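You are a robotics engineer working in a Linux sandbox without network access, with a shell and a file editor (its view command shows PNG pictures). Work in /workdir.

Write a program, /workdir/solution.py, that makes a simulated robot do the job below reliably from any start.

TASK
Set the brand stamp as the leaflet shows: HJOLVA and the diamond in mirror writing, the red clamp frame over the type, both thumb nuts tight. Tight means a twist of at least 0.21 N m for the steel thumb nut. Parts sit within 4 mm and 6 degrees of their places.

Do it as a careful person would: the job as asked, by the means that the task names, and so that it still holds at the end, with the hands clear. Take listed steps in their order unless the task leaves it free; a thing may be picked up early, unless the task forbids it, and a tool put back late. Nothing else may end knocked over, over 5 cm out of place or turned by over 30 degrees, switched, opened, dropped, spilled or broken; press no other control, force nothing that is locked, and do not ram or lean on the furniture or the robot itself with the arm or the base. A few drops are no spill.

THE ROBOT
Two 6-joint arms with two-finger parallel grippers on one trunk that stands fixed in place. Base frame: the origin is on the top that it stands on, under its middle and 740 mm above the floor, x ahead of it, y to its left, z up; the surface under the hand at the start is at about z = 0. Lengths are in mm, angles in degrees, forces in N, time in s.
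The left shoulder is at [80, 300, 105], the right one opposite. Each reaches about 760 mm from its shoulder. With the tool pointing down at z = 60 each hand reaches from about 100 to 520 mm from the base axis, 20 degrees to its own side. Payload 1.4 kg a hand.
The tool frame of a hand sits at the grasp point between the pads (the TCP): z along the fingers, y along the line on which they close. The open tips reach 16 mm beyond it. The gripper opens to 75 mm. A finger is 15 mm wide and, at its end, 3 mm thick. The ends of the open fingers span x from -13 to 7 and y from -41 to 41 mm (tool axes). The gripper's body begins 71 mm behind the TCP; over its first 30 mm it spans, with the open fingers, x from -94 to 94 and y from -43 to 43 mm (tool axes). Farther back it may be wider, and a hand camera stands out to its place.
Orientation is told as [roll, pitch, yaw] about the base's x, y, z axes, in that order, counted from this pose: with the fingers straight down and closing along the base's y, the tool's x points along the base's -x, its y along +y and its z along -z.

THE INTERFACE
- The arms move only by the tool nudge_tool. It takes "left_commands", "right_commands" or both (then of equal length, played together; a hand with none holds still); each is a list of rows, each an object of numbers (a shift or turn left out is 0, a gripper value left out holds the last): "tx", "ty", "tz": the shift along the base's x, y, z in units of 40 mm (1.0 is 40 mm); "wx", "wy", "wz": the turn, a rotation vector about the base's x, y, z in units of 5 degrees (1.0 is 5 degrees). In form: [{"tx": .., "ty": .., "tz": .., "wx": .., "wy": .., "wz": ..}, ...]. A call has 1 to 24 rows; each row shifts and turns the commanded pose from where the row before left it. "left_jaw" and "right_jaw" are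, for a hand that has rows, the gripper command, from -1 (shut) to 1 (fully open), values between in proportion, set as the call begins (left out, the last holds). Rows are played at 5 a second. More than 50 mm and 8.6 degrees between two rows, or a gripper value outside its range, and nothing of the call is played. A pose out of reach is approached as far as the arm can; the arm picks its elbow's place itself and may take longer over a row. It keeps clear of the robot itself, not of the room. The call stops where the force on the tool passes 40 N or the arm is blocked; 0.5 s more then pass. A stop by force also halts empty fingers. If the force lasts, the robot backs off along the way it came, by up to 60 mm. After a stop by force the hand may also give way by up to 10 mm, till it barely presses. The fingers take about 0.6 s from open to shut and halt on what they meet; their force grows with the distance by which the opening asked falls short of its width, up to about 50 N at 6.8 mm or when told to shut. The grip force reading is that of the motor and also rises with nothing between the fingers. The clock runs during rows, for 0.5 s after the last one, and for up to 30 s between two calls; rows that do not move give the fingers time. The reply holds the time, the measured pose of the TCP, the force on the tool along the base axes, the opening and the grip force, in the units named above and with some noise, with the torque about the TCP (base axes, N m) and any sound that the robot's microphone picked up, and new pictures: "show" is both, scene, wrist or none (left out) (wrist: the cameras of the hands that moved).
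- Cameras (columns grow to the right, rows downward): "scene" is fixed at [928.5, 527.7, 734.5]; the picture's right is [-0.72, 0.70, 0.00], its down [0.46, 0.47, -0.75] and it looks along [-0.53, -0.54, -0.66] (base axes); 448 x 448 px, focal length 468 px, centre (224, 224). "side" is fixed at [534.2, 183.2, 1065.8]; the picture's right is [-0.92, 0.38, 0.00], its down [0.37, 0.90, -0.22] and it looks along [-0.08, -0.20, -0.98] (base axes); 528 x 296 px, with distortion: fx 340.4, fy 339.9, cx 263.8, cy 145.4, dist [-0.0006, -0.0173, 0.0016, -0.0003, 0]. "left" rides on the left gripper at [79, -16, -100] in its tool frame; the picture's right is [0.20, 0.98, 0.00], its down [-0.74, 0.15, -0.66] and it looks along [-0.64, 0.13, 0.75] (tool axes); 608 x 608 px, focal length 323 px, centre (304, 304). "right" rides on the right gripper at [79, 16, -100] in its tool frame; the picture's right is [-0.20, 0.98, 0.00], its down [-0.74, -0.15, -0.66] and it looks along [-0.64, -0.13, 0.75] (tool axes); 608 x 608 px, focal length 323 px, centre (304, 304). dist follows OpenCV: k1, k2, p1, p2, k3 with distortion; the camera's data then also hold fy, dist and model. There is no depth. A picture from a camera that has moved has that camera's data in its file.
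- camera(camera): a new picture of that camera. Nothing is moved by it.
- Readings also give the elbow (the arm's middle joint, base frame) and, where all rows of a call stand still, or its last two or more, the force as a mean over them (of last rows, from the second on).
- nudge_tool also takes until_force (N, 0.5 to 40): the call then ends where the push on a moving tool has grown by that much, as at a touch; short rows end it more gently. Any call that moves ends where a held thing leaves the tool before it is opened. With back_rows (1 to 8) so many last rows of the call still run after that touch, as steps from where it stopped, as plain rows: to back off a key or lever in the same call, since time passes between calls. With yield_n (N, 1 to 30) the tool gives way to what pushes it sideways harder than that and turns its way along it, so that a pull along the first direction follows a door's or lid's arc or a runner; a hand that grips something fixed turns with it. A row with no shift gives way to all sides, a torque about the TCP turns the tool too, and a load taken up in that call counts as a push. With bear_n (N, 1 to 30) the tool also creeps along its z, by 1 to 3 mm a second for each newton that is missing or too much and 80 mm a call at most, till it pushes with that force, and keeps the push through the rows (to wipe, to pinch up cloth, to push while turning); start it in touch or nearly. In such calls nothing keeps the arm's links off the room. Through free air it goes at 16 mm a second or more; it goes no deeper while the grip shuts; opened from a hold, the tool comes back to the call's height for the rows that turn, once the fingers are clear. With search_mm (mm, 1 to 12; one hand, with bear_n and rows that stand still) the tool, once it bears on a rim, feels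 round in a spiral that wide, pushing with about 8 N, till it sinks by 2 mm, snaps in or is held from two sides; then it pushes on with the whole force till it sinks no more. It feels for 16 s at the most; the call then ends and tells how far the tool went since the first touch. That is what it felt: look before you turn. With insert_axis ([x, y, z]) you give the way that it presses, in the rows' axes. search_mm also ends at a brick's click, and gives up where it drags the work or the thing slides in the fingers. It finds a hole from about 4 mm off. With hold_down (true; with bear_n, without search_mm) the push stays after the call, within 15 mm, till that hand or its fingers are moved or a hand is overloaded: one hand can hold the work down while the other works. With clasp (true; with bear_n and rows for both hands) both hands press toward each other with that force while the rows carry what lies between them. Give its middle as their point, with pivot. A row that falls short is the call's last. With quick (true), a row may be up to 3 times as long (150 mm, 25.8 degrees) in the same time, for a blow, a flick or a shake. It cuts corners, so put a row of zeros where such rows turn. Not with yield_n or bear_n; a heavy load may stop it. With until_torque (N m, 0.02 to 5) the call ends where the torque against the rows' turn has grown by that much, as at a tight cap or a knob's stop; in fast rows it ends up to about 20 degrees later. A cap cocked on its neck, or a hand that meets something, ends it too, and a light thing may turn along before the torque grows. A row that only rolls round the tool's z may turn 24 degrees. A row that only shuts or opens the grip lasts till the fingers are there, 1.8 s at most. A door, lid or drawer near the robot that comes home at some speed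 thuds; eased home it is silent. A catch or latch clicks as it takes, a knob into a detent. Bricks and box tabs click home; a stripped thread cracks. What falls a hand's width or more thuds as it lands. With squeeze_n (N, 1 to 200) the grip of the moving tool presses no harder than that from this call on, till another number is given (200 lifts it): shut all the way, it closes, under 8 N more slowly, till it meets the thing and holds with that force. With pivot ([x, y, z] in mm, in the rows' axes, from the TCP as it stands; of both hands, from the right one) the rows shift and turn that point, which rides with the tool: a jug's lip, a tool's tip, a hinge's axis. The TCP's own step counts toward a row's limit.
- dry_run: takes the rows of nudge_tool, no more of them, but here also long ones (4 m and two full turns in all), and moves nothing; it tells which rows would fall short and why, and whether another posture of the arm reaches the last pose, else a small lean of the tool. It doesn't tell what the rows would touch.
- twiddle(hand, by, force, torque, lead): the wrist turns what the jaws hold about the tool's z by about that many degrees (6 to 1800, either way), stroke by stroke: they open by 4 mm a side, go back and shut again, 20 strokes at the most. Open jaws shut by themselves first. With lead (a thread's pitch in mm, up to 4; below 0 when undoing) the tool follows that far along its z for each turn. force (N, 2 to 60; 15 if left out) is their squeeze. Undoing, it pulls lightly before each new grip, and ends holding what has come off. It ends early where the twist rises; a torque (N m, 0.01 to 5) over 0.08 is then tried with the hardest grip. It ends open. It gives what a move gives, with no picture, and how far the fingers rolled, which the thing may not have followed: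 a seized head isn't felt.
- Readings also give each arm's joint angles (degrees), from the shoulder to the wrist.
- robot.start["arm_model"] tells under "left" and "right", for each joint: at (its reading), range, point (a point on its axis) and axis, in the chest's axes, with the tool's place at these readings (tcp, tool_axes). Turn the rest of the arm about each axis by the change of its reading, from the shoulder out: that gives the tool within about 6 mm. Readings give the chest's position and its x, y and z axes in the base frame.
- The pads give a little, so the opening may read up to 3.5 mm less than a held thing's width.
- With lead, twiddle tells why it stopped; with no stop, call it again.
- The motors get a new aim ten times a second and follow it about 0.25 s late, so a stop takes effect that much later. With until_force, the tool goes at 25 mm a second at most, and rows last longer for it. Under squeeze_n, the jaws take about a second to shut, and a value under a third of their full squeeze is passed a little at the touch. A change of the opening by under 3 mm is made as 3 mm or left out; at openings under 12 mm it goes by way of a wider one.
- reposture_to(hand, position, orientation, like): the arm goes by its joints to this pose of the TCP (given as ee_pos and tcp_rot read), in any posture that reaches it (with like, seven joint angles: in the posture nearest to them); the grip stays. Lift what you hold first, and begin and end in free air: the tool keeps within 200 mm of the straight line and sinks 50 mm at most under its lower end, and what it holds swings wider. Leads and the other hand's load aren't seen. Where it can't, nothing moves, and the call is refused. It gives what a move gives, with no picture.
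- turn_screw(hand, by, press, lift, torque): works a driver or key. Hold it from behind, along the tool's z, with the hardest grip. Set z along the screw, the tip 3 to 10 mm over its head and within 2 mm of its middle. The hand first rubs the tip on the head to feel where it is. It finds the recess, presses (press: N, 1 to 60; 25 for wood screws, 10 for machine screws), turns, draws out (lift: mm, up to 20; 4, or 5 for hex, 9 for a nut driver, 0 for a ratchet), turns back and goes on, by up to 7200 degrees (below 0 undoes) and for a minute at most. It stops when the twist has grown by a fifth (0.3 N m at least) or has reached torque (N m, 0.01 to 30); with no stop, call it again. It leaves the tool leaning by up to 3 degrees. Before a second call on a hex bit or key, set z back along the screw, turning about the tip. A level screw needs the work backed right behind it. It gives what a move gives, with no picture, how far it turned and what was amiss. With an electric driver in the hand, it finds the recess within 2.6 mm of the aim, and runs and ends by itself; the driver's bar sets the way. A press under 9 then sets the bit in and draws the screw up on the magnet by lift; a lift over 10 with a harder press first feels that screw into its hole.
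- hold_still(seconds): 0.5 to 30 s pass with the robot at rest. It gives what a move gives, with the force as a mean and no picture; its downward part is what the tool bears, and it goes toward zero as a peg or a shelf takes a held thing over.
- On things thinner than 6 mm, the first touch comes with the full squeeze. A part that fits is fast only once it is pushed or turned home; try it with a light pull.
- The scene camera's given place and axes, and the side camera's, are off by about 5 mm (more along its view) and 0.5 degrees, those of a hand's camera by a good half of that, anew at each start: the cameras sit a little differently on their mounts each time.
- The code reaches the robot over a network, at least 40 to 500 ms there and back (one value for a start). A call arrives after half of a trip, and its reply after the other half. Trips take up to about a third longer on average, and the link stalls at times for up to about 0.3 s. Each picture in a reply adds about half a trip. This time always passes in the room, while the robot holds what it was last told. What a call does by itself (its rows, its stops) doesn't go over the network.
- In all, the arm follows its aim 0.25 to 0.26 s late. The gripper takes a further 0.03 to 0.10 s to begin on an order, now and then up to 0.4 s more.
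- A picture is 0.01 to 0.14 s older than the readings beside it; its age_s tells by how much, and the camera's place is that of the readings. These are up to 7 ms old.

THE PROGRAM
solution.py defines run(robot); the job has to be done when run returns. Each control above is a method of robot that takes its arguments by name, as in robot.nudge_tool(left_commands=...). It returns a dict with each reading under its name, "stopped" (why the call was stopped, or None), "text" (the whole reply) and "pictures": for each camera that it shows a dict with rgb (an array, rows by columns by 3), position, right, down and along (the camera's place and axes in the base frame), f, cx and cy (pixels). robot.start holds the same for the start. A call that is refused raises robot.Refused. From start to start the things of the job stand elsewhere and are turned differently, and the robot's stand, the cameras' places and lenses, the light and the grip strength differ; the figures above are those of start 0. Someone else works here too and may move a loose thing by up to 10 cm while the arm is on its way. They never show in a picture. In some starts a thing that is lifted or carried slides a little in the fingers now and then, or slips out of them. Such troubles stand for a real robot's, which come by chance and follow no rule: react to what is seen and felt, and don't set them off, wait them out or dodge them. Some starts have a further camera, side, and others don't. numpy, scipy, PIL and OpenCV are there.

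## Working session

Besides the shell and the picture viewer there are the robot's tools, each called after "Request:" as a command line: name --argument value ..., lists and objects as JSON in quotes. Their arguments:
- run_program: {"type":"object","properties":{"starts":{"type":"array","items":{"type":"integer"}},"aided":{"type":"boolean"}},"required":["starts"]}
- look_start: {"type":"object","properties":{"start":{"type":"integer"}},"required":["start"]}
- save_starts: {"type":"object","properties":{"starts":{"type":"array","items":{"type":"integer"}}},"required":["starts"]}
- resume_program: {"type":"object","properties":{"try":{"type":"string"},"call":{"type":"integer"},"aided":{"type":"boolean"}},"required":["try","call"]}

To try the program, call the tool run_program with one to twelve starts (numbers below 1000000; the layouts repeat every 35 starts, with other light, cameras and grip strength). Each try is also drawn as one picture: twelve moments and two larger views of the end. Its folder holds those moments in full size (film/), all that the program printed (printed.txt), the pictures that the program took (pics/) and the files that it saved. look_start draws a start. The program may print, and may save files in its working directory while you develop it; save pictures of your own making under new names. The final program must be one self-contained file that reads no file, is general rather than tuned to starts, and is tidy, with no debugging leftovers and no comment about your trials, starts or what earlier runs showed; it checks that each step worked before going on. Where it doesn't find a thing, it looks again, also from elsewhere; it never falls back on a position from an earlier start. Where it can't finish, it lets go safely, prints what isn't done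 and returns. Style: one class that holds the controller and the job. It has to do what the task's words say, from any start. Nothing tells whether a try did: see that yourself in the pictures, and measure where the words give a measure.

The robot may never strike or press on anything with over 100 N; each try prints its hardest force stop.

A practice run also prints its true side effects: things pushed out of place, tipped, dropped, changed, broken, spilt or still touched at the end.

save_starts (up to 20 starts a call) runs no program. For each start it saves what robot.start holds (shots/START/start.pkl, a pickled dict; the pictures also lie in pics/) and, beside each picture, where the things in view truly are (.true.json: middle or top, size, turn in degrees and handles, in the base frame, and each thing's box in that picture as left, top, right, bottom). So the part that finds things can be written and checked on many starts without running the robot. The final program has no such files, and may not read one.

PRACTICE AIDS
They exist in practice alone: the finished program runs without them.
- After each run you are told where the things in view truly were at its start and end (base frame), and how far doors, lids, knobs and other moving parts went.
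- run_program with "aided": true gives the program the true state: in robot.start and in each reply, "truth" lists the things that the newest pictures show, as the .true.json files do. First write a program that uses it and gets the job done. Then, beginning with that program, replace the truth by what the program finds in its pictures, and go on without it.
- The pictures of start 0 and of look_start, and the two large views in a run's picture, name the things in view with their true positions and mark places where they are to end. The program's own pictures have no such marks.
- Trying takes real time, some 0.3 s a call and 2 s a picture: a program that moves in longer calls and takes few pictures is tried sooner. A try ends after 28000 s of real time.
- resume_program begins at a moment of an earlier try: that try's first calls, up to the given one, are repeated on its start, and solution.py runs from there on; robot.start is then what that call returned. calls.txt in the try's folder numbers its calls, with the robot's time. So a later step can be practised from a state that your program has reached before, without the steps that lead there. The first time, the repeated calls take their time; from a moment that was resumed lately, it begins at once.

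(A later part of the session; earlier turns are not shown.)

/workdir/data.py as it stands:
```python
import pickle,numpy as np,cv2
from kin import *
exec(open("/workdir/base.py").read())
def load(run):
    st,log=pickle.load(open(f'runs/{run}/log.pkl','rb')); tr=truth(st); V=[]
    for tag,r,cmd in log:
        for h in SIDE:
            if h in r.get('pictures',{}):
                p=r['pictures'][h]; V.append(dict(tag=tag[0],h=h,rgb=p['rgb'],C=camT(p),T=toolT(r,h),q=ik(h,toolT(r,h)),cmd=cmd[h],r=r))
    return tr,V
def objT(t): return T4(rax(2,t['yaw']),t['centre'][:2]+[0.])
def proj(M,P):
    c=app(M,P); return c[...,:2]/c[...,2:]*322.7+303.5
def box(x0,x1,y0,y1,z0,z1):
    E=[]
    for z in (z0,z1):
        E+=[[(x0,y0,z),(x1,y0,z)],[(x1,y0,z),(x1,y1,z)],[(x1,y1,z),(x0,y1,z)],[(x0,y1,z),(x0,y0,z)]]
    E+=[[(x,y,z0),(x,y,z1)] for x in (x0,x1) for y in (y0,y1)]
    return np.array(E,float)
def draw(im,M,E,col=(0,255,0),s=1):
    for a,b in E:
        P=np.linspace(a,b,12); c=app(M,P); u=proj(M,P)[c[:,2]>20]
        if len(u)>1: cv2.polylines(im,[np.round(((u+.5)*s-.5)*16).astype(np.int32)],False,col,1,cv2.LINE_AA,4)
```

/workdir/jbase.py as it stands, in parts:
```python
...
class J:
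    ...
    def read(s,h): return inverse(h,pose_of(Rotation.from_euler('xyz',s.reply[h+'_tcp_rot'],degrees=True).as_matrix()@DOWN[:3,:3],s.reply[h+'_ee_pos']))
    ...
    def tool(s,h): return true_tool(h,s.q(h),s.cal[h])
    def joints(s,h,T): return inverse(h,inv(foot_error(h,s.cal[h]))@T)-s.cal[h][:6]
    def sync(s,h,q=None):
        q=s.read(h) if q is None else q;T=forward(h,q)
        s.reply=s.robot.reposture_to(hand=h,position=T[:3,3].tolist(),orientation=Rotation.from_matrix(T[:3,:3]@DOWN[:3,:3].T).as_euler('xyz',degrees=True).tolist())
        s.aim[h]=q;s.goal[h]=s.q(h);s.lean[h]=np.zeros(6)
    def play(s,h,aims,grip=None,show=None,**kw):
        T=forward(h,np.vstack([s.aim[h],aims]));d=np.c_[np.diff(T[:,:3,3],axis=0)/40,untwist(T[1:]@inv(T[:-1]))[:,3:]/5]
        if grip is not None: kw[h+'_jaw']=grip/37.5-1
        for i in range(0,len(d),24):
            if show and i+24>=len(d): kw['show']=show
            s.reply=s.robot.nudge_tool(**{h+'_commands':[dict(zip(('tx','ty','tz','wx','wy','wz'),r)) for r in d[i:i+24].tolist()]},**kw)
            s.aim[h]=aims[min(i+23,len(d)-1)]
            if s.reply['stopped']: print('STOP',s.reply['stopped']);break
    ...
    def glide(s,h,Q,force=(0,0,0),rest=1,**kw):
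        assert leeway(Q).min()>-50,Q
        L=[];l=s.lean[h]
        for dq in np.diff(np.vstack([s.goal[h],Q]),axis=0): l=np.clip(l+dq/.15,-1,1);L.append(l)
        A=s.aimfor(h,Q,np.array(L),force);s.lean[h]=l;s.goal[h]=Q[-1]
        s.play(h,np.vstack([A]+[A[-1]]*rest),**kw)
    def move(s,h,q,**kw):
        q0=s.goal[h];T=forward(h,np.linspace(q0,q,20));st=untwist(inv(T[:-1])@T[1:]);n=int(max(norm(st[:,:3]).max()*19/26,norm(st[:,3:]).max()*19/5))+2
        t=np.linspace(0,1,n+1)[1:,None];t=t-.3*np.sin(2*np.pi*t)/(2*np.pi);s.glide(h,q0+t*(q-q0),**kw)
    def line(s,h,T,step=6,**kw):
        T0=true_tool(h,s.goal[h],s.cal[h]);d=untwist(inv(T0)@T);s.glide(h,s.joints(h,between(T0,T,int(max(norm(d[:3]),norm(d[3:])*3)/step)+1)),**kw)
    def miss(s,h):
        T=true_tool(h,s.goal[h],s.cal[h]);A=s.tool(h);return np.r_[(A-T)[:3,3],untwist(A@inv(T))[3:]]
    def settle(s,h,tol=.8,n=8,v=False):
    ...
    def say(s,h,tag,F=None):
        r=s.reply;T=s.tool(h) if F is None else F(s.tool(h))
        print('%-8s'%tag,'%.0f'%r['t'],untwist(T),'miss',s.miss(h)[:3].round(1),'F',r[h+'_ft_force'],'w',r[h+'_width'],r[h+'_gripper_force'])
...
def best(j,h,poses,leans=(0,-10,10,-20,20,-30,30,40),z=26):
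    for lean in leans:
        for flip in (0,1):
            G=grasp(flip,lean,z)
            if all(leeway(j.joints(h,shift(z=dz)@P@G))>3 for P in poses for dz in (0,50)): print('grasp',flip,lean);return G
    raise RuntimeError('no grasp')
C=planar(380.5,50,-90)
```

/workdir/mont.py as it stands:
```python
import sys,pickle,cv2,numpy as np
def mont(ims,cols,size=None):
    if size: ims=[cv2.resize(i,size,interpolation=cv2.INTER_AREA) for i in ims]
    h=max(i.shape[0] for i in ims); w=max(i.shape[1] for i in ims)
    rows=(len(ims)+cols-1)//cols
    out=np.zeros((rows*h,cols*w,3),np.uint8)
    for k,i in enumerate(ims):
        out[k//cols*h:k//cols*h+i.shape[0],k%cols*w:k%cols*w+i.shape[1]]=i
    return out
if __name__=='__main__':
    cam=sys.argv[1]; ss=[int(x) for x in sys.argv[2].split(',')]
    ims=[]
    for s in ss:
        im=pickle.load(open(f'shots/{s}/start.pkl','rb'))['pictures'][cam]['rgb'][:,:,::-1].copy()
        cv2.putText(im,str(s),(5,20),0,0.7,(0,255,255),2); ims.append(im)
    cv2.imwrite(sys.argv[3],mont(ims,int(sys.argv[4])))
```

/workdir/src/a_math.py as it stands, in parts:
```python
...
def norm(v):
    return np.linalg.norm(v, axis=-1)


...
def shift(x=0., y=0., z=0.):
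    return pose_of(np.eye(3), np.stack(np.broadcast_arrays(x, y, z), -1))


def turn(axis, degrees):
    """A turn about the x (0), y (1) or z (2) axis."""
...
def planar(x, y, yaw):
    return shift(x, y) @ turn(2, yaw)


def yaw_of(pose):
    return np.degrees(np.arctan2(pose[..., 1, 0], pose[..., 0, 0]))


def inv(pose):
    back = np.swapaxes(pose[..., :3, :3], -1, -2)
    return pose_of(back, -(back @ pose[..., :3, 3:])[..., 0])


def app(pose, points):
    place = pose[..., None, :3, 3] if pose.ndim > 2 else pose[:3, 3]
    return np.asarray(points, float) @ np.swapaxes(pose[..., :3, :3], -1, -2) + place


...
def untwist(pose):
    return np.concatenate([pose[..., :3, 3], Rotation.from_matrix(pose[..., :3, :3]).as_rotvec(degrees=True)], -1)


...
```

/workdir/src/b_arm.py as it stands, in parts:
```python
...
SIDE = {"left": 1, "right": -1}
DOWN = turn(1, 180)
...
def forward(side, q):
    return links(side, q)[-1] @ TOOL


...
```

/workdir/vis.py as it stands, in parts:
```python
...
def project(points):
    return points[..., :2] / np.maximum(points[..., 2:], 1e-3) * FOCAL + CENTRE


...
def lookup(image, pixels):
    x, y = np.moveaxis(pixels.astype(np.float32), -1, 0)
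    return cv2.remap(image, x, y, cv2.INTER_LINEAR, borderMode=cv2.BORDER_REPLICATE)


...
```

Request:
resume_program --try "009_start6" --call 128 --aided true

```text
start 6: the program crashed; ended at 274 s after 6 calls; force stops 0; side effects: stp chase is still touched; picture: runs/010_start6/film.png
truly, at the start (base frame, mm): stamp chase middle [380.0, 50.0, 20.0], turned -90.0 degrees; diamond type middle [266.0, -260.0, 18.0], turned -70.0 degrees; letter a type middle [434.0, -257.0, 18.0], turned 130.0 degrees; letter v type middle [295.0, 182.0, 18.0], turned 155.0 degrees; letter l type middle [332.0, -306.0, 18.0], turned -96.0 degrees; letter o type middle [292.0, 436.0, 18.0], turned 149.0 degrees; letter j type middle [429.0, -143.0, 18.0], turned 175.0 degrees; letter h type middle [494.0, 80.0, 18.0], turned -2.0 degrees; clamp frame middle [136.0, 90.0, 5.0], turned -92.0 degrees; steel thumb nut middle [482.0, 158.0, 6.0], turned -22.0 degrees; steel thumb nut middle [229.0, -32.0, 6.0], turned 117.0 degrees; leaflet middle [638.0, 63.0, 133.0], turned -93.0 degrees; trial roll middle [690.0, -500.0, 49.0], turned -130.0 degrees
truly, at the end (base frame, mm): stamp chase middle [380.0, 50.0, 20.0], turned -90.0 degrees; diamond type middle [266.0, -260.0, 18.0], turned -70.0 degrees; letter a type middle [434.0, -257.0, 18.0], turned 130.0 degrees; letter v type middle [380.0, 81.0, 28.0], turned -90.0 degrees; letter l type middle [332.0, -306.0, 18.0], turned -96.0 degrees; letter o type middle [380.0, 36.0, 28.0], turned -90.0 degrees; letter j type middle [429.0, -143.0, 18.0], turned 175.0 degrees; letter h type middle [380.0, -9.0, 28.0], turned -90.0 degrees; clamp frame middle [379.0, 50.0, 23.0], turned -90.0 degrees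; steel thumb nut middle [483.0, 157.0, 6.0], turned -22.0 degrees; steel thumb nut middle [229.0, -32.0, 6.0], turned 117.0 degrees; leaflet middle [638.0, 63.0, 133.0], turned -93.0 degrees; trial roll middle [690.0, -500.0, 49.0], turned -130.0 degrees
[(np.float64(-180.0), -103), (np.float64(-150.0), -136), (np.float64(-120.0), -169), (np.float64(-90.0), 156), (np.float64(-60.0), 123), (np.float64(-30.0), 92), (np.float64(0.0), 63), (np.float64(30.0), 35), (np.float64(60.0), 9), (np.float64(90.0), -18), (np.float64(120.0), -45), (np.float64(150.0), -73)]
44.79701312674833
Traceback (most recent call last):
  File "solution.py", line 239, in run
    j.glide(h,arc(a0,a1,z,z-.5,23),until_torque=.25)
    ~~~~~~~^^^^^^^^^^^^^^^^^^^^^^^^^^^^^^^^^^^^^^^^^
  File "solution.py", line 193, in glide
    s.play(h,np.vstack([A]+[A[-1]]*rest),**kw)
    ~~~~~~^^^^^^^^^^^^^^^^^^^^^^^^^^^^^^^^^^^^
  File "solution.py", line 182, in play
    s.reply=s.robot.nudge_tool(**{h+'_commands':[dict(zip(('tx','ty','tz','wx','wy','wz'),r)) for r in d[i:i+24].tolist()]},**kw)
            ~~~~~~~~~~~~~~~~~~^^^^^^^^^^^^^^^^^^^^^^^^^^^^^^^^^^^^^^^^^^^^^^^^^^^^^^^^^^^^^^^^^^^^^^^^^^^^^^^^^^^^^^^^^^^^^^^^^^^
Refused: row 1 steps farther than a row can; nothing moved
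```

```bash
cd /workdir; cat runs/010*/printed.txt | cut -c1-200
```

```text
[(np.float64(-180.0), -103), (np.float64(-150.0), -136), (np.float64(-120.0), -169), (np.float64(-90.0), 156), (np.float64(-60.0), 123), (np.float64(-30.0), 92), (np.float64(0.0), 63), (np.float64(30.
44.79701312674833
Traceback (most recent call last):
  File "solution.py", line 239, in run
    j.glide(h,arc(a0,a1,z,z-.5,23),until_torque=.25)
    ~~~~~~~^^^^^^^^^^^^^^^^^^^^^^^^^^^^^^^^^^^^^^^^^
  File "solution.py", line 193, in glide
    s.play(h,np.vstack([A]+[A[-1]]*rest),**kw)
    ~~~~~~^^^^^^^^^^^^^^^^^^^^^^^^^^^^^^^^^^^^
  File "solution.py", line 182, in play
    s.reply=s.robot.nudge_tool(**{h+'_commands':[dict(zip(('tx','ty','tz','wx','wy','wz'),r)) for r in d[i:i+24].tolist()]},**kw)
            ~~~~~~~~~~~~~~~~~~^^^^^^^^^^^^^^^^^^^^^^^^^^^^^^^^^^^^^^^^^^^^^^^^^^^^^^^^^^^^^^^^^^^^^^^^^^^^^^^^^^^^^^^^^^^^^^^^^^^
Refused: row 1 steps farther than a row can; nothing moved
```

View /workdir/runs/010_start6/film.png

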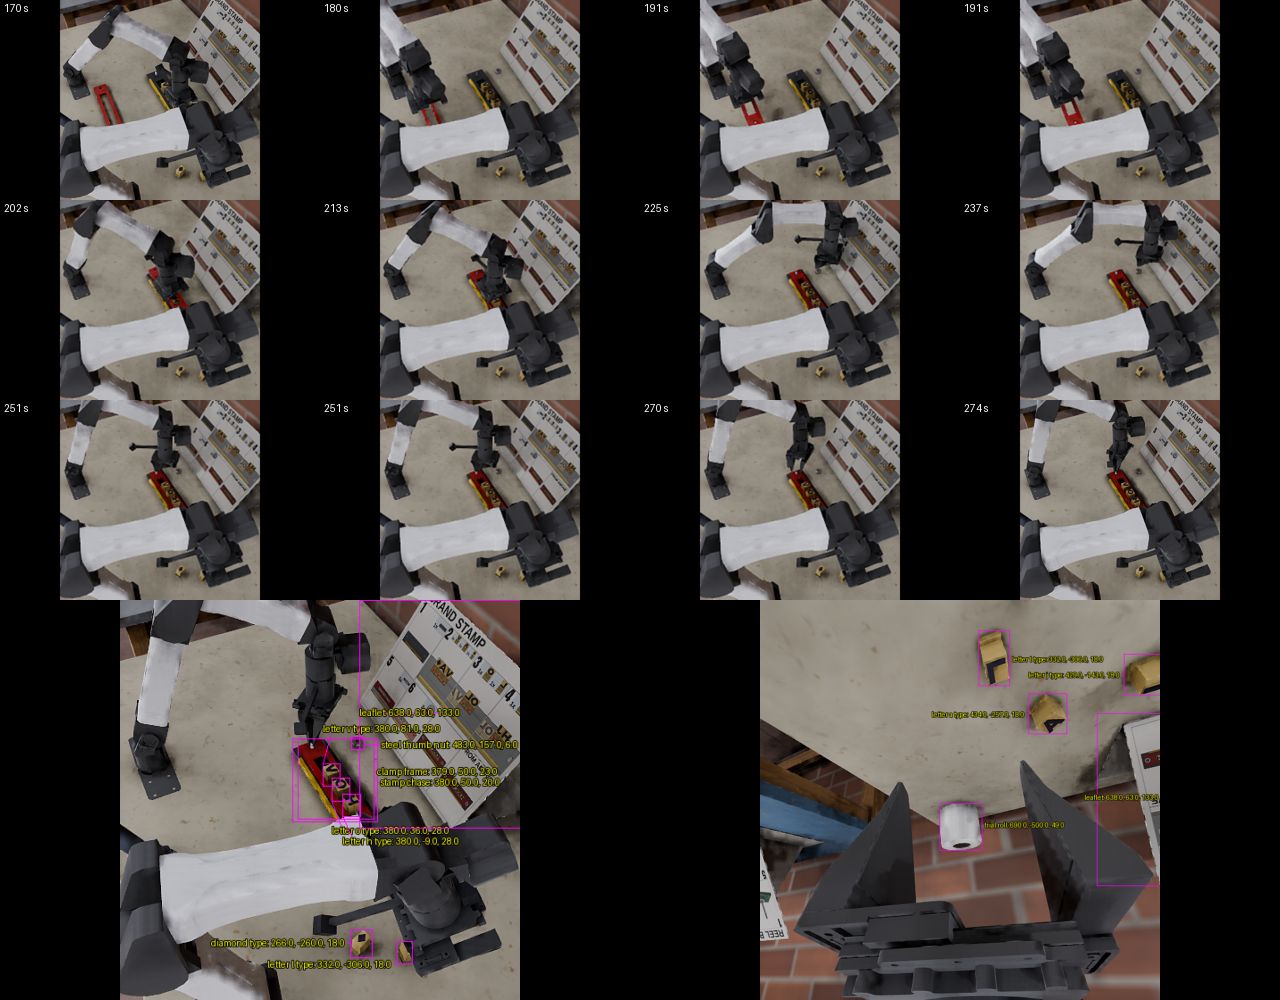

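```bash
cd /workdir; paste runs/009_start6/calls.txt runs/010_start6/calls.txt | sed -n '85,140p' | cut -c1-160; ls runs/010_start6/pics | tr '\n' ' '
```

```text
85 166.9 s nudge_tool	85 166.9 s nudge_tool
86 168.3 s nudge_tool	86 168.3 s nudge_tool
87 170.0 s nudge_tool	87 170.0 s nudge_tool
88 173.1 s nudge_tool	88 173.1 s nudge_tool
89 174.3 s reposture_to	89 174.3 s reposture_to
90 175.3 s reposture_to	90 175.3 s reposture_to
91 178.8 s nudge_tool	91 178.8 s nudge_tool
92 180.2 s nudge_tool	92 180.2 s nudge_tool
93 181.4 s nudge_tool	93 181.4 s nudge_tool
94 184.6 s nudge_tool	94 184.6 s nudge_tool
95 186.7 s nudge_tool	95 186.7 s nudge_tool
96 191.4 s nudge_tool	96 191.4 s nudge_tool
97 195.4 s nudge_tool	97 195.4 s nudge_tool
98 197.5 s nudge_tool	98 197.5 s nudge_tool
99 198.7 s nudge_tool	99 198.7 s nudge_tool
100 199.8 s nudge_tool	100 199.8 s nudge_tool
101 202.2 s nudge_tool	101 202.2 s nudge_tool
102 204.2 s nudge_tool	102 204.2 s nudge_tool
103 205.5 s nudge_tool	103 205.5 s nudge_tool
104 209.7 s nudge_tool	104 209.7 s nudge_tool
105 213.0 s nudge_tool	105 213.0 s nudge_tool
106 214.4 s nudge_tool	106 214.4 s nudge_tool
107 216.1 s nudge_tool	107 216.1 s nudge_tool
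108 219.5 s nudge_tool	108 219.5 s nudge_tool
109 220.1 s camera	109 220.1 s camera
110 223.3 s nudge_tool	110 223.3 s nudge_tool
111 224.8 s nudge_tool	111 224.8 s nudge_tool
112 226.0 s nudge_tool	112 226.1 s nudge_tool
113 228.7 s nudge_tool	113 228.8 s nudge_tool
114 229.9 s nudge_tool	114 230.1 s nudge_tool
115 231.2 s nudge_tool	115 231.3 s nudge_tool
116 232.4 s nudge_tool	116 232.5 s nudge_tool
117 234.5 s nudge_tool	117 234.6 s nudge_tool
118 238.1 s nudge_tool	118 237.3 s nudge_tool
119 240.7 s nudge_tool	119 239.8 s nudge_tool
120 242.3 s nudge_tool	120 241.4 s nudge_tool
121 243.4 s nudge_tool	121 242.5 s nudge_tool
122 245.6 s nudge_tool	122 244.7 s nudge_tool
123 246.9 s nudge_tool	123 246.0 s nudge_tool
124 252.1 s nudge_tool	124 251.2 s nudge_tool
125 257.2 s nudge_tool	125 256.3 s nudge_tool
126 258.4 s nudge_tool	126 257.6 s nudge_tool
127 259.0 s camera	127 258.1 s camera
128 327.3 s twiddle	128 260.6 s twiddle
129 327.7 s camera	129 261.7 s reposture_to
	130 262.8 s reposture_to
	131 264.0 s nudge_tool
	132 269.5 s nudge_tool
	133 273.4 s nudge_toolls: cannot access 'runs/010_start6/pics': No such file or directory
```

```bash
cd /workdir; python3 - <<'E'
s=open('jbase.py').read()
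s=s.replace("""        T=forward(h,np.vstack([s.aim[h],aims]));""","""        a=np.vstack([s.aim[h],aims]);T=forward(h,a);d=untwist(inv(T[:-1])@T[1:]);n=(np.maximum(norm(d[:,:3])/45,norm(d[:,3:])/8.4)).astype(int)+1
        aims=np.vstack([np.linspace(p,q,k+1)[1:] for p,q,k in zip(a,a[1:],n)])
        T=forward(h,np.vstack([s.aim[h],aims]));""")
open('jbase.py','w').write(s)
E
cat > e7.py <<'E'
def run(robot):
    j=J(robot)
    for h in SIDE: j.sync(h)
    j.move('right',np.array([-10,-15,105,70,0,0.]))
    h='left'
    P=planar(136,90,-92);S=C@shift(0,0,18);G=best(j,h,[P,S],z=12.5,leans=(0,));rel=lambda T:inv(C)@T@inv(G)
    j.move(h,j.joints(h,shift(z=55)@P@G),grip=75);j.settle(h,n=2)
    j.line(h,P@G);j.settle(h,n=3)
    j.play(h,np.array([j.aim[h]]*5),grip=0)
    j.line(h,shift(z=85)@P@G);j.load[h]=2
    j.move(h,j.joints(h,shift(z=50)@S@G));j.line(h,shift(z=27)@S@G);j.settle(h);j.line(h,S@G,step=2);j.say(h,'frame',rel);j.load[h]=0
    j.play(h,np.array([j.aim[h]]*3),grip=70);j.line(h,shift(z=70)@S@G)
    P=planar(482,158,0);S=C@shift(-120,0,0)@turn(2,90)
    G=turn(2,-45)@shift(0,0,17.5)@DOWN
    for k in range(3):
        j.move(h,j.joints(h,shift(z=45)@P@G),grip=50);j.settle(h,n=2)
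        j.line(h,P@G);j.settle(h,n=4);j.say(h,'pre',lambda T:inv(P)@T@inv(G))
        j.play(h,np.array([j.aim[h]]*5),grip=0);j.say(h,'shut',lambda T:inv(P)@T@inv(G))
        j.line(h,shift(z=55)@P@G,rest=4);j.say(h,'lifted',lambda T:inv(P)@T@inv(G))
        if j.reply[h+'_width']>20 and not j.reply['stopped']: break
        j.sync(h)
    rel=lambda T:inv(S)@T@inv(G)
    j.move(h,j.joints(h,shift(z=60)@S@G));j.line(h,shift(z=44)@S@G);j.settle(h,tol=.8);j.say(h,'hover',rel)
    j.line(h,shift(z=34)@S@G,step=1.5);j.say(h,'down',rel)
    S=C@shift(-120,0,0);z=34.5
    def P(a,z): return S@turn(2,a)@shift(0,0,z+17.5)@DOWN
    a0,a1=130,-40
    def arc(a,b,z0,z1,n): return j.joints(h,P(np.linspace(a,b,n+1)[1:],np.linspace(z0,z1,n+1)[1:]))
    cur=yaw_of(inv(S)@j.tool(h)@DOWN)
    nut=lambda:[(t['foot_top_z'],t['yaw']) for t in robot.camera(camera='left')['truth'] if 'nut' in t['name'] and t['centre'][2]>20]
    rel=lambda T:inv(S)@T@inv(shift(0,0,17.5)@DOWN)
    j.glide(h,arc(cur,a1,z,z,14),force=[0,0,-3]);cur=a1;print(nut())
    for k in range(22):
        j.play(h,np.array([j.aim[h]]*1),grip=38)
        j.glide(h,arc(cur,a0,z,z,22),grip=38);j.settle(h,tol=1.3,n=2);m=j.miss(h)[:3]
        j.play(h,np.array([j.aim[h]]*4),grip=0,squeeze_n=12);w=j.reply[h+'_width'],j.reply[h+'_gripper_force']
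        j.glide(h,arc(a0,a1,z,z-.5,23),until_torque=.25)
        r=j.reply;print(k,'%.0f'%r['t'],m,w,untwist(rel(j.tool(h))),'T',r[h+'_ft_torque'],'lag %.2f'%(j.aim[h]-j.read(h))[5],nut() if k%2==0 or k>9 else '');z=max(z-.5,27);cur=a1
        if r['stopped']: print(r['text'][-300:]);break
    print(robot.hold_still(seconds=1)[h+'_ft_torque'],nut())
E
cat src/a_math.py src/b_arm.py jbase.py e7.py > solution.py
```

```text
(no output)
```

Request:
run_program --starts '[6]' --aided true

```text
start 6: the program ran to its end; ended at 493 s after 179 calls; force stops 0; side effects: stp nut a is still touched; picture: runs/011_start6/film.png
truly, at the start (base frame, mm): stamp chase middle [380.0, 50.0, 20.0], turned -90.0 degrees; diamond type middle [266.0, -260.0, 18.0], turned -70.0 degrees; letter a type middle [434.0, -257.0, 18.0], turned 130.0 degrees; letter v type middle [295.0, 182.0, 18.0], turned 155.0 degrees; letter l type middle [332.0, -306.0, 18.0], turned -96.0 degrees; letter o type middle [292.0, 436.0, 18.0], turned 149.0 degrees; letter j type middle [429.0, -143.0, 18.0], turned 175.0 degrees; letter h type middle [494.0, 80.0, 18.0], turned -2.0 degrees; clamp frame middle [136.0, 90.0, 5.0], turned -92.0 degrees; steel thumb nut middle [482.0, 158.0, 6.0], turned -22.0 degrees; steel thumb nut middle [229.0, -32.0, 6.0], turned 117.0 degrees; leaflet middle [638.0, 63.0, 133.0], turned -93.0 degrees; trial roll middle [690.0, -500.0, 49.0], turned -130.0 degrees
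truly, at the end (base frame, mm): stamp chase middle [380.0, 50.0, 20.0], turned -90.0 degrees; diamond type middle [266.0, -260.0, 18.0], turned -70.0 degrees; letter a type middle [434.0, -257.0, 18.0], turned 130.0 degrees; letter v type middle [295.0, 182.0, 18.0], turned 155.0 degrees; letter l type middle [332.0, -306.0, 18.0], turned -96.0 degrees; letter o type middle [292.0, 436.0, 18.0], turned 149.0 degrees; letter j type middle [429.0, -143.0, 18.0], turned 175.0 degrees; letter h type middle [494.0, 80.0, 18.0], turned -2.0 degrees; clamp frame middle [376.0, -47.0, 23.0], turned -91.0 degrees; steel thumb nut middle [380.0, 170.0, 33.0], turned -51.0 degrees; steel thumb nut middle [229.0, -32.0, 6.0], turned 117.0 degrees; leaflet middle [638.0, 63.0, 133.0], turned -93.0 degrees; trial roll middle [690.0, -500.0, 49.0], turned -130.0 degrees
8.9 ] T [-0.09, -0.07, 0.13] lag 2.13 
4 158 [-0.08  0.78  1.09] (27.2, 16.4) [  0.58   0.16  32.36   0.14  -0.11 -39.1 ] T [-0.07, -0.09, 0.08] lag 1.67 [([31.0, 43.0], 127.0)]
5 175 [-1.19  0.28 -0.14] (27.2, 15.8) [  0.01   0.7   31.04   0.28  -0.06 -39.18] T [-0.05, -0.06, 0.08] lag 1.51 
6 190 [-0.42 -0.83 -0.34] (27.0, 15.4) [  0.51   0.49  29.65   0.18  -0.01 -38.91] T [-0.06, -0.11, 0.08] lag 1.88 [([30.0, 42.0], 149.0)]
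7 210 [ 0.49 -0.13  2.26] (27.2, 15.9) [  0.01   0.13  32.29   0.23   0.33 -39.47] T [0.05, 0.09, 0.07] lag 1.46 
8 227 [-1.66  0.12 -0.17] (27.2, 12.4) [ -0.03   0.52  31.26   0.17  -0.01 -38.59] T [-0.1, -0.1, 0.04] lag 2.14 [([29.0, 41.0], 171.0)]
9 246 [ 0.42 -0.26  0.66] (27.0, 15.4) [  0.62   0.06  30.09   0.4    0.53 -39.06] T [-0.08, -0.03, 0.06] lag 2.10 
10 265 [-0.19 -0.12  1.31] (27.0, 15.7) [  1.49  -0.2   29.93   0.3    0.05 -38.91] T [0.0, -0.04, 0.08] lag 2.14 [([28.0, 40.0], -166.0)]
11 283 [-0.18 -0.4   0.97] (27.6, 9.0) [  0.28   0.32  29.13   0.24   0.74 -38.37] T [-0.09, -0.08, 0.06] lag 2.83 [([27.0, 39.0], 25.0)]
12 303 [ 0.86 -0.13  0.83] (27.2, 15.8) [  2.15  -0.86  28.05   0.19  -0.23 -38.8 ] T [0.01, -0.01, 0.14] lag 2.24 [([27.0, 39.0], -47.0)]
13 324 [-0.96 -0.24  0.17] (27.2, 15.8) [  1.81  -0.51  27.94   0.32  -0.16 -38.3 ] T [0.04, 0.0, 0.17] lag 2.73 [([27.0, 39.0], -49.0)]
14 345 [-0.01  0.3   3.06] (27.2, 11.3) [  0.74   0.28  28.28   0.53   0.37 -38.14] T [-0.02, 0.01, 0.19] lag 2.96 [([27.0, 39.0], -49.0)]
15 364 [-0.88 -0.42 -0.4 ] (27.2, 12.6) [  2.39  -0.76  27.85   0.25  -0.01 -37.96] T [0.0, -0.01, 0.16] lag 3.25 [([27.0, 39.0], -49.0)]
16 385 [0.12 0.43 2.05] (27.0, 15.9) [  0.71   0.36  27.59   0.44   0.41 -38.14] T [0.01, 0.01, 0.19] lag 2.96 [([27.0, 39.0], -50.0)]
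17 406 [-1.17 -0.28  1.21] (27.2, 15.7) [  1.88  -0.87  26.63  -0.36  -0.21 -37.77] T [-0.01, -0.07, 0.18] lag 3.21 [([27.0, 39.0], -51.0)]
18 427 [-0.12 -0.26  1.95] (27.0, 15.5) [  1.35  -0.34  27.49   0.44   0.42 -38.19] T [-0.02, 0.0, 0.14] lag 3.08 [([27.0, 39.0], -51.0)]
19 448 [-0.44  0.3  -0.3 ] (27.2, 10.5) [  0.93  -0.    27.2    0.38   0.56 -38.28] T [-0.01, 0.03, 0.14] lag 2.96 [([27.0, 39.0], -51.0)]
20 469 [-0.44  0.83 -0.82] (27.2, 10.9) [  1.97  -0.58  27.37  -0.27   0.6  -37.9 ] T [0.0, -0.04, 0.17] lag 3.50 [([27.0, 39.0], -51.0)]
21 490 [-0.44  0.4  -0.71] (27.2, 11.1) [  2.05  -0.47  27.1    0.2    0.4  -38.  ] T [0.0, 0.04, 0.11] lag 3.35 [([27.0, 39.0], -51.0)]
[0.06, 0.12, 0.11] [([27.0, 39.0], -51.0)]
```

```bash
cd /workdir; cat runs/011*/printed.txt | cut -c1-200
```

```text
grasp 0 0
frame    36 [-2.74 -2.21 18.74 -0.39  0.25 -0.06] miss [-2.1  2.7  0.8] F [-0.3, -0.9, -0.4] w 53.6 59.3
pre      53 [ 0.25 -1.19 -1.4  -0.25  0.02  0.07] miss [ 0.3 -1.1 -1.4] F [-0.6, 0.7, 3.4] w 49.6 0.4
shut     55 [ 0.34 -1.08 -1.41 -0.11  0.01  0.06] miss [ 0.3 -1.  -1.4] F [4.6, -1.2, 5.6] w 26.8 58.3
lifted   58 [-2.34 -0.99 54.89 -0.38  0.05  0.15] miss [-2.3 -0.9 -0.1] F [-5.7, 3.3, -2.1] w 26.8 59.3
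hover    65 [-0.3  -0.41 44.98  0.12  0.24  0.05] miss [-0.2 -0.4  1. ] F [-4.0, 2.0, -1.4] w 26.8 59.1
down     68 [-1.94  0.79 37.4   0.21  0.46  0.16] miss [-1.8  0.7  3.4] F [3.3, -2.3, 7.9] w 26.8 59.2
[([34.0, 46.0], -107.0)]
0 88 [ 0.37  0.85 -0.64] (27.2, 7.9) [  0.01  -0.3   33.19   0.02   0.04 -39.61] T [-0.06, -0.06, 0.07] lag 1.18 [([34.0, 46.0], 83.0)]
1 106 [-1.19  0.31  1.43] (27.2, 15.7) [ -0.01   0.37  34.84   0.36  -0.09 -38.89] T [-0.07, -0.05, 0.1] lag 1.82 
2 124 [-0.86  0.02 -0.28] (27.2, 12.0) [ -1.4    1.14  33.01   0.18   0.48 -39.29] T [-0.05, -0.08, 0.01] lag 1.42 [([33.0, 45.0], 105.0)]
3 142 [ 0.41 -0.41  1.82] (27.2, 12.2) [  1.59  -0.43  34.24   0.27  -0.04 -38.9 ] T [-0.09, -0.07, 0.13] lag 2.13 
4 158 [-0.08  0.78  1.09] (27.2, 16.4) [  0.58   0.16  32.36   0.14  -0.11 -39.1 ] T [-0.07, -0.09, 0.08] lag 1.67 [([31.0, 43.0], 127.0)]
5 175 [-1.19  0.28 -0.14] (27.2, 15.8) [  0.01   0.7   31.04   0.28  -0.06 -39.18] T [-0.05, -0.06, 0.08] lag 1.51 
6 190 [-0.42 -0.83 -0.34] (27.0, 15.4) [  0.51   0.49  29.65   0.18  -0.01 -38.91] T [-0.06, -0.11, 0.08] lag 1.88 [([30.0, 42.0], 149.0)]
7 210 [ 0.49 -0.13  2.26] (27.2, 15.9) [  0.01   0.13  32.29   0.23   0.33 -39.47] T [0.05, 0.09, 0.07] lag 1.46 
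8 227 [-1.66  0.12 -0.17] (27.2, 12.4) [ -0.03   0.52  31.26   0.17  -0.01 -38.59] T [-0.1, -0.1, 0.04] lag 2.14 [([29.0, 41.0], 171.0)]
9 246 [ 0.42 -0.26  0.66] (27.0, 15.4) [  0.62   0.06  30.09   0.4    0.53 -39.06] T [-0.08, -0.03, 0.06] lag 2.10 
10 265 [-0.19 -0.12  1.31] (27.0, 15.7) [  1.49  -0.2   29.93   0.3    0.05 -38.91] T [0.0, -0.04, 0.08] lag 2.14 [([28.0, 40.0], -166.0)]
11 283 [-0.18 -0.4   0.97] (27.6, 9.0) [  0.28   0.32  29.13   0.24   0.74 -38.37] T [-0.09, -0.08, 0.06] lag 2.83 [([27.0, 39.0], 25.0)]
12 303 [ 0.86 -0.13  0.83] (27.2, 15.8) [  2.15  -0.86  28.05   0.19  -0.23 -38.8 ] T [0.01, -0.01, 0.14] lag 2.24 [([27.0, 39.0], -47.0)]
13 324 [-0.96 -0.24  0.17] (27.2, 15.8) [  1.81  -0.51  27.94   0.32  -0.16 -38.3 ] T [0.04, 0.0, 0.17] lag 2.73 [([27.0, 39.0], -49.0)]
14 345 [-0.01  0.3   3.06] (27.2, 11.3) [  0.74   0.28  28.28   0.53   0.37 -38.14] T [-0.02, 0.01, 0.19] lag 2.96 [([27.0, 39.0], -49.0)]
15 364 [-0.88 -0.42 -0.4 ] (27.2, 12.6) [  2.39  -0.76  27.85   0.25  -0.01 -37.96] T [0.0, -0.01, 0.16] lag 3.25 [([27.0, 39.0], -49.0)]
16 385 [0.12 0.43 2.05] (27.0, 15.9) [  0.71   0.36  27.59   0.44   0.41 -38.14] T [0.01, 0.01, 0.19] lag 2.96 [([27.0, 39.0], -50.0)]
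17 406 [-1.17 -0.28  1.21] (27.2, 15.7) [  1.88  -0.87  26.63  -0.36  -0.21 -37.77] T [-0.01, -0.07, 0.18] lag 3.21 [([27.0, 39.0], -51.0)]
18 427 [-0.12 -0.26  1.95] (27.0, 15.5) [  1.35  -0.34  27.49   0.44   0.42 -38.19] T [-0.02, 0.0, 0.14] lag 3.08 [([27.0, 39.0], -51.0)]
19 448 [-0.44  0.3  -0.3 ] (27.2, 10.5) [  0.93  -0.    27.2    0.38   0.56 -38.28] T [-0.01, 0.03, 0.14] lag 2.96 [([27.0, 39.0], -51.0)]
20 469 [-0.44  0.83 -0.82] (27.2, 10.9) [  1.97  -0.58  27.37  -0.27   0.6  -37.9 ] T [0.0, -0.04, 0.17] lag 3.50 [([27.0, 39.0], -51.0)]
21 490 [-0.44  0.4  -0.71] (27.2, 11.1) [  2.05  -0.47  27.1    0.2    0.4  -38.  ] T [0.0, 0.04, 0.11] lag 3.35 [([27.0, 39.0], -51.0)]
[0.06, 0.12, 0.11] [([27.0, 39.0], -51.0)]
```

View /workdir/runs/011_start6/film.png

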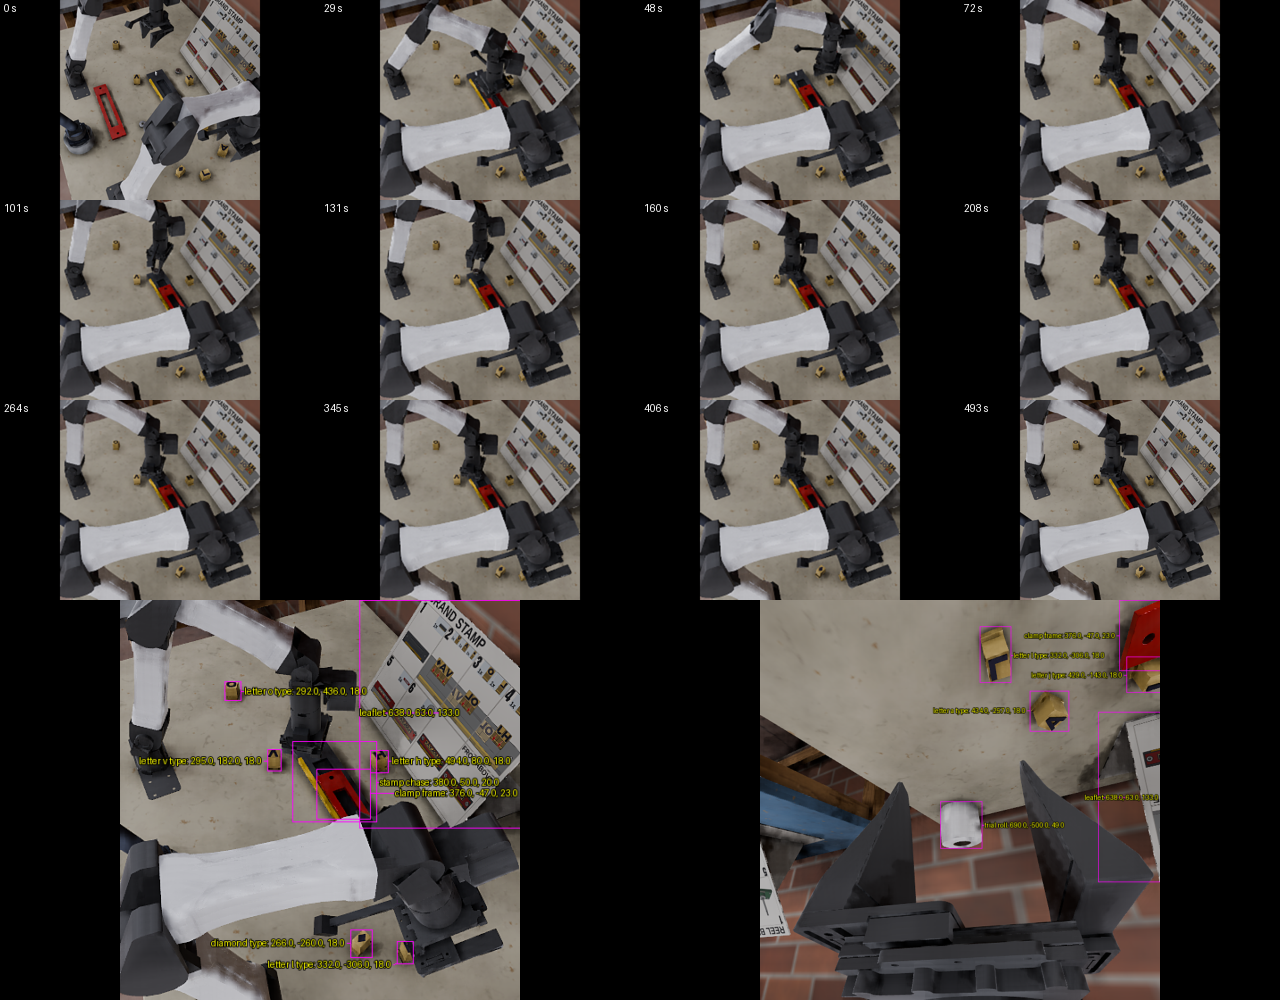

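```bash
cd /workdir; head -30 runs/011_start6/calls.txt | tr '\n' ';'; ls runs/011_start6/film
```

```text
1 0.9 s reposture_to;2 2.0 s reposture_to;3 4.4 s nudge_tool;4 9.7 s nudge_tool;5 10.9 s nudge_tool;6 14.0 s nudge_tool;7 16.0 s nudge_tool;8 20.0 s nudge_tool;9 23.6 s nudge_tool;10 25.4 s nudge_tool;11 26.7 s nudge_tool;12 28.0 s nudge_tool;13 29.2 s nudge_tool;14 30.6 s nudge_tool;15 31.8 s nudge_tool;16 35.6 s nudge_tool;17 37.3 s nudge_tool;18 40.7 s nudge_tool;19 43.8 s nudge_tool;20 45.1 s nudge_tool;21 47.7 s nudge_tool;22 49.0 s nudge_tool;23 50.2 s nudge_tool;24 51.5 s nudge_tool;25 52.7 s nudge_tool;26 54.8 s nudge_tool;27 58.4 s nudge_tool;28 60.9 s nudge_tool;29 62.6 s nudge_tool;30 63.9 s nudge_tool;00_0s.png
01_29s.png
02_48s.png
03_72s.png
04_101s.png
05_131s.png
06_160s.png
07_208s.png
08_264s.png
09_345s.png
10_406s.png
11_493s.png
```

```bash
cd /workdir; cat > e8.py <<'E'
def run(robot):
    j=J(robot)
    for h in SIDE: j.sync(h)
    h='left'
    tr=lambda:[(t['centre'],t['yaw'],t['tilt']) for t in robot.camera(camera='left')['truth'] if 'chase' in t['name']]
    P=C@shift(-120,0,0);G=best(j,h,[P,shift(0,90)@P],z=31,leans=(0,));rel=lambda T:inv(P)@T@inv(G)
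    j.move(h,j.joints(h,shift(z=55)@P@G),grip=40);j.settle(h,n=2);print(tr())
    j.line(h,P@G);j.settle(h,n=3)
    j.play(h,np.array([j.aim[h]]*5),grip=0);j.say(h,'shut',rel)
    for d in (20,40,60,90):
        j.line(h,shift(0,d)@P@G,step=3);j.say(h,'pull',rel)
    print(tr())
    j.line(h,shift(0,70)@P@G,step=3);j.say(h,'back',rel)
    for d in (10,20,30):
        j.line(h,shift(0,70,d)@P@G,step=3);j.say(h,'lift',rel)
    print(tr())
    j.line(h,shift(0,70,0)@P@G,step=3);j.say(h,'down',rel)
    j.play(h,np.array([j.aim[h]]*3),grip=40);j.line(h,shift(0,70,60)@P@G)
E
cat src/a_math.py src/b_arm.py jbase.py e8.py > solution.py
```

```text
(no output)
```

Request:
run_program --starts '[6]' --aided true

```text
start 6: the program ran to its end; ended at 42 s after 20 calls; force stops 0; side effects: none; picture: runs/012_start6/film.png
truly, at the start (base frame, mm): stamp chase middle [380.0, 50.0, 20.0], turned -90.0 degrees; diamond type middle [266.0, -260.0, 18.0], turned -70.0 degrees; letter a type middle [434.0, -257.0, 18.0], turned 130.0 degrees; letter v type middle [295.0, 182.0, 18.0], turned 155.0 degrees; letter l type middle [332.0, -306.0, 18.0], turned -96.0 degrees; letter o type middle [292.0, 436.0, 18.0], turned 149.0 degrees; letter j type middle [429.0, -143.0, 18.0], turned 175.0 degrees; letter h type middle [494.0, 80.0, 18.0], turned -2.0 degrees; clamp frame middle [136.0, 90.0, 5.0], turned -92.0 degrees; steel thumb nut middle [482.0, 158.0, 6.0], turned -22.0 degrees; steel thumb nut middle [229.0, -32.0, 6.0], turned 117.0 degrees; leaflet middle [638.0, 63.0, 133.0], turned -93.0 degrees; trial roll middle [690.0, -500.0, 49.0], turned -130.0 degrees
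truly, at the end (base frame, mm): stamp chase middle [382.0, 81.0, 20.0], turned -89.0 degrees; diamond type middle [266.0, -260.0, 18.0], turned -70.0 degrees; letter a type middle [434.0, -257.0, 18.0], turned 130.0 degrees; letter v type middle [295.0, 182.0, 18.0], turned 155.0 degrees; letter l type middle [332.0, -306.0, 18.0], turned -96.0 degrees; letter o type middle [292.0, 436.0, 18.0], turned 149.0 degrees; letter j type middle [429.0, -143.0, 18.0], turned 175.0 degrees; letter h type middle [494.0, 80.0, 18.0], turned -2.0 degrees; clamp frame middle [136.0, 90.0, 5.0], turned -92.0 degrees; steel thumb nut middle [482.0, 158.0, 6.0], turned -22.0 degrees; steel thumb nut middle [229.0, -32.0, 6.0], turned 117.0 degrees; leaflet middle [638.0, 63.0, 133.0], turned -93.0 degrees; trial roll middle [690.0, -500.0, 49.0], turned -130.0 degrees
grasp 0 0
[([380.0, 50.0, 20.0], -90.0, 0)]
shut     14 [-0.43  0.17  0.38  0.31  0.08 -0.2 ] miss [-0.   0.4  0.4] F [-1.7, -0.8, 4.7] w 7.2 58.9
pull     16 [-0.15  0.72  0.62  0.42 -2.96 -1.27] miss [  0.5 -18.    0.4] F [2.6, -8.5, 2.1] w 7.4 58.5
pull     19 [ 0.05  0.31  0.53  0.27 -6.94 -2.26] miss [  0.3 -35.7  -0.1] F [0.8, -11.2, 2.2] w 7.4 59.4
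pull     21 [  0.49  -0.38   0.77   0.25 -10.62  -3.33] miss [ -0.2 -53.9  -0.4] F [2.1, -14.7, 2.8] w 7.4 59.0
pull     25 [-15.88   0.57   1.07   0.48 -14.68  -3.34] miss [  0.7 -65.1  -0.9] F [1.8, -18.5, 2.8] w 7.6 59.0
[([383.0, 67.0, 20.0], -89.0, 0)]
back     28 [-15.68   0.01   0.85   0.04 -11.38  -2.2 ] miss [  0.2 -47.3  -0.4] F [-2.4, -6.0, -0.2] w 7.4 58.5
lift     29 [-26.72  -3.24   1.93  -0.46  -8.33  -2.1 ] miss [ -2.7 -38.1  -8.9] F [-1.4, -5.4, -11.7] w 7.4 59.2
lift     31 [-28.12  -3.58   3.66  -0.53  -7.83  -2.1 ] miss [ -3.1 -37.  -17.1] F [-1.2, -5.4, -14.8] w 7.4 59.5
lift     33 [-31.22  -2.65  10.94  -0.67  -6.93  -2.03] miss [ -2.1 -34.5 -19.7] F [-1.6, -7.0, -16.1] w 7.4 59.2
[([382.0, 80.0, 24.0], -88.0, 2)]
down     37 [-31.75   0.26   1.13   0.08  -6.72  -2.14] miss [  0.4 -34.1   0.5] F [2.7, -7.2, 9.0] w 7.4 59.1
```

```bash
cd /workdir; cat runs/012*/printed.txt | cut -c1-200
```

```text
grasp 0 0
[([380.0, 50.0, 20.0], -90.0, 0)]
shut     14 [-0.43  0.17  0.38  0.31  0.08 -0.2 ] miss [-0.   0.4  0.4] F [-1.7, -0.8, 4.7] w 7.2 58.9
pull     16 [-0.15  0.72  0.62  0.42 -2.96 -1.27] miss [  0.5 -18.    0.4] F [2.6, -8.5, 2.1] w 7.4 58.5
pull     19 [ 0.05  0.31  0.53  0.27 -6.94 -2.26] miss [  0.3 -35.7  -0.1] F [0.8, -11.2, 2.2] w 7.4 59.4
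pull     21 [  0.49  -0.38   0.77   0.25 -10.62  -3.33] miss [ -0.2 -53.9  -0.4] F [2.1, -14.7, 2.8] w 7.4 59.0
pull     25 [-15.88   0.57   1.07   0.48 -14.68  -3.34] miss [  0.7 -65.1  -0.9] F [1.8, -18.5, 2.8] w 7.6 59.0
[([383.0, 67.0, 20.0], -89.0, 0)]
back     28 [-15.68   0.01   0.85   0.04 -11.38  -2.2 ] miss [  0.2 -47.3  -0.4] F [-2.4, -6.0, -0.2] w 7.4 58.5
lift     29 [-26.72  -3.24   1.93  -0.46  -8.33  -2.1 ] miss [ -2.7 -38.1  -8.9] F [-1.4, -5.4, -11.7] w 7.4 59.2
lift     31 [-28.12  -3.58   3.66  -0.53  -7.83  -2.1 ] miss [ -3.1 -37.  -17.1] F [-1.2, -5.4, -14.8] w 7.4 59.5
lift     33 [-31.22  -2.65  10.94  -0.67  -6.93  -2.03] miss [ -2.1 -34.5 -19.7] F [-1.6, -7.0, -16.1] w 7.4 59.2
[([382.0, 80.0, 24.0], -88.0, 2)]
down     37 [-31.75   0.26   1.13   0.08  -6.72  -2.14] miss [  0.4 -34.1   0.5] F [2.7, -7.2, 9.0] w 7.4 59.1
```

```bash
cd /workdir; cat > t16.py <<'E'
from prep2 import *
ALL=pickle.load(open('all.pkl','rb'));CAM=pickle.load(open('cams.pkl','rb'))
ims=[]
for run,(tr,V) in ALL.items():
    L=objT(tr['leaflet']);print(tr['leaflet'])
    g=np.stack(np.meshgrid(np.arange(-230,230,.7),np.arange(300,-30,-.7)),-1);sl=np.array([0,96.5,265])/282
    P=app(L,(np.c_[g.reshape(-1,2)[:,0],np.full(g[...,0].size,-96.5),np.zeros(g[...,0].size)]+g.reshape(-1,2)[:,1:]*sl))
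    best=[]
    for v,c in zip(V,CAM[run]):
        s=app(inv(c['C2']),P);u=project(s);ok=(s[:,2]>10)&(np.abs(u-303.5)<300).all(1);ok[ok]=v['free'][u[ok,1].astype(int),u[ok,0].astype(int)];best.append((ok.mean(),u,ok,v))
    best.sort(key=lambda b:-b[0]);acc=[]
    for sc,u,ok,v in best[:25]:
        im=lookup(v['img'].astype(np.float32),u.reshape(g.shape));im[~ok.reshape(g.shape[:2])]=np.nan;acc.append(im)
    ims.append(np.nan_to_num(np.nanmedian(acc,0)).clip(0,255).astype(np.uint8)[:,:,::-1])
    ims.append(np.nan_to_num(acc[0]).clip(0,255).astype(np.uint8)[:,:,::-1])
cv2.imwrite('v/a.png',mont(ims,2))
E
rm -f v/a.png; python3 t16.py 2>&1 | grep -v -i warn
```

```text
{'name': 'leaflet', 'centre': [638.0, 63.0, 133.0], 'size': [420.0, 193.0, 265.0], 'yaw': -93.0, 'tilt': 0, 'foot_top_z': [0.0, 265.0]}
{'name': 'leaflet', 'centre': [643.0, 61.0, 133.0], 'size': [420.0, 193.0, 265.0], 'yaw': -92.0, 'tilt': 0, 'foot_top_z': [0.0, 265.0]}
{'name': 'leaflet', 'centre': [649.0, 32.0, 133.0], 'size': [420.0, 193.0, 265.0], 'yaw': -88.0, 'tilt': 0, 'foot_top_z': [0.0, 265.0]}
```

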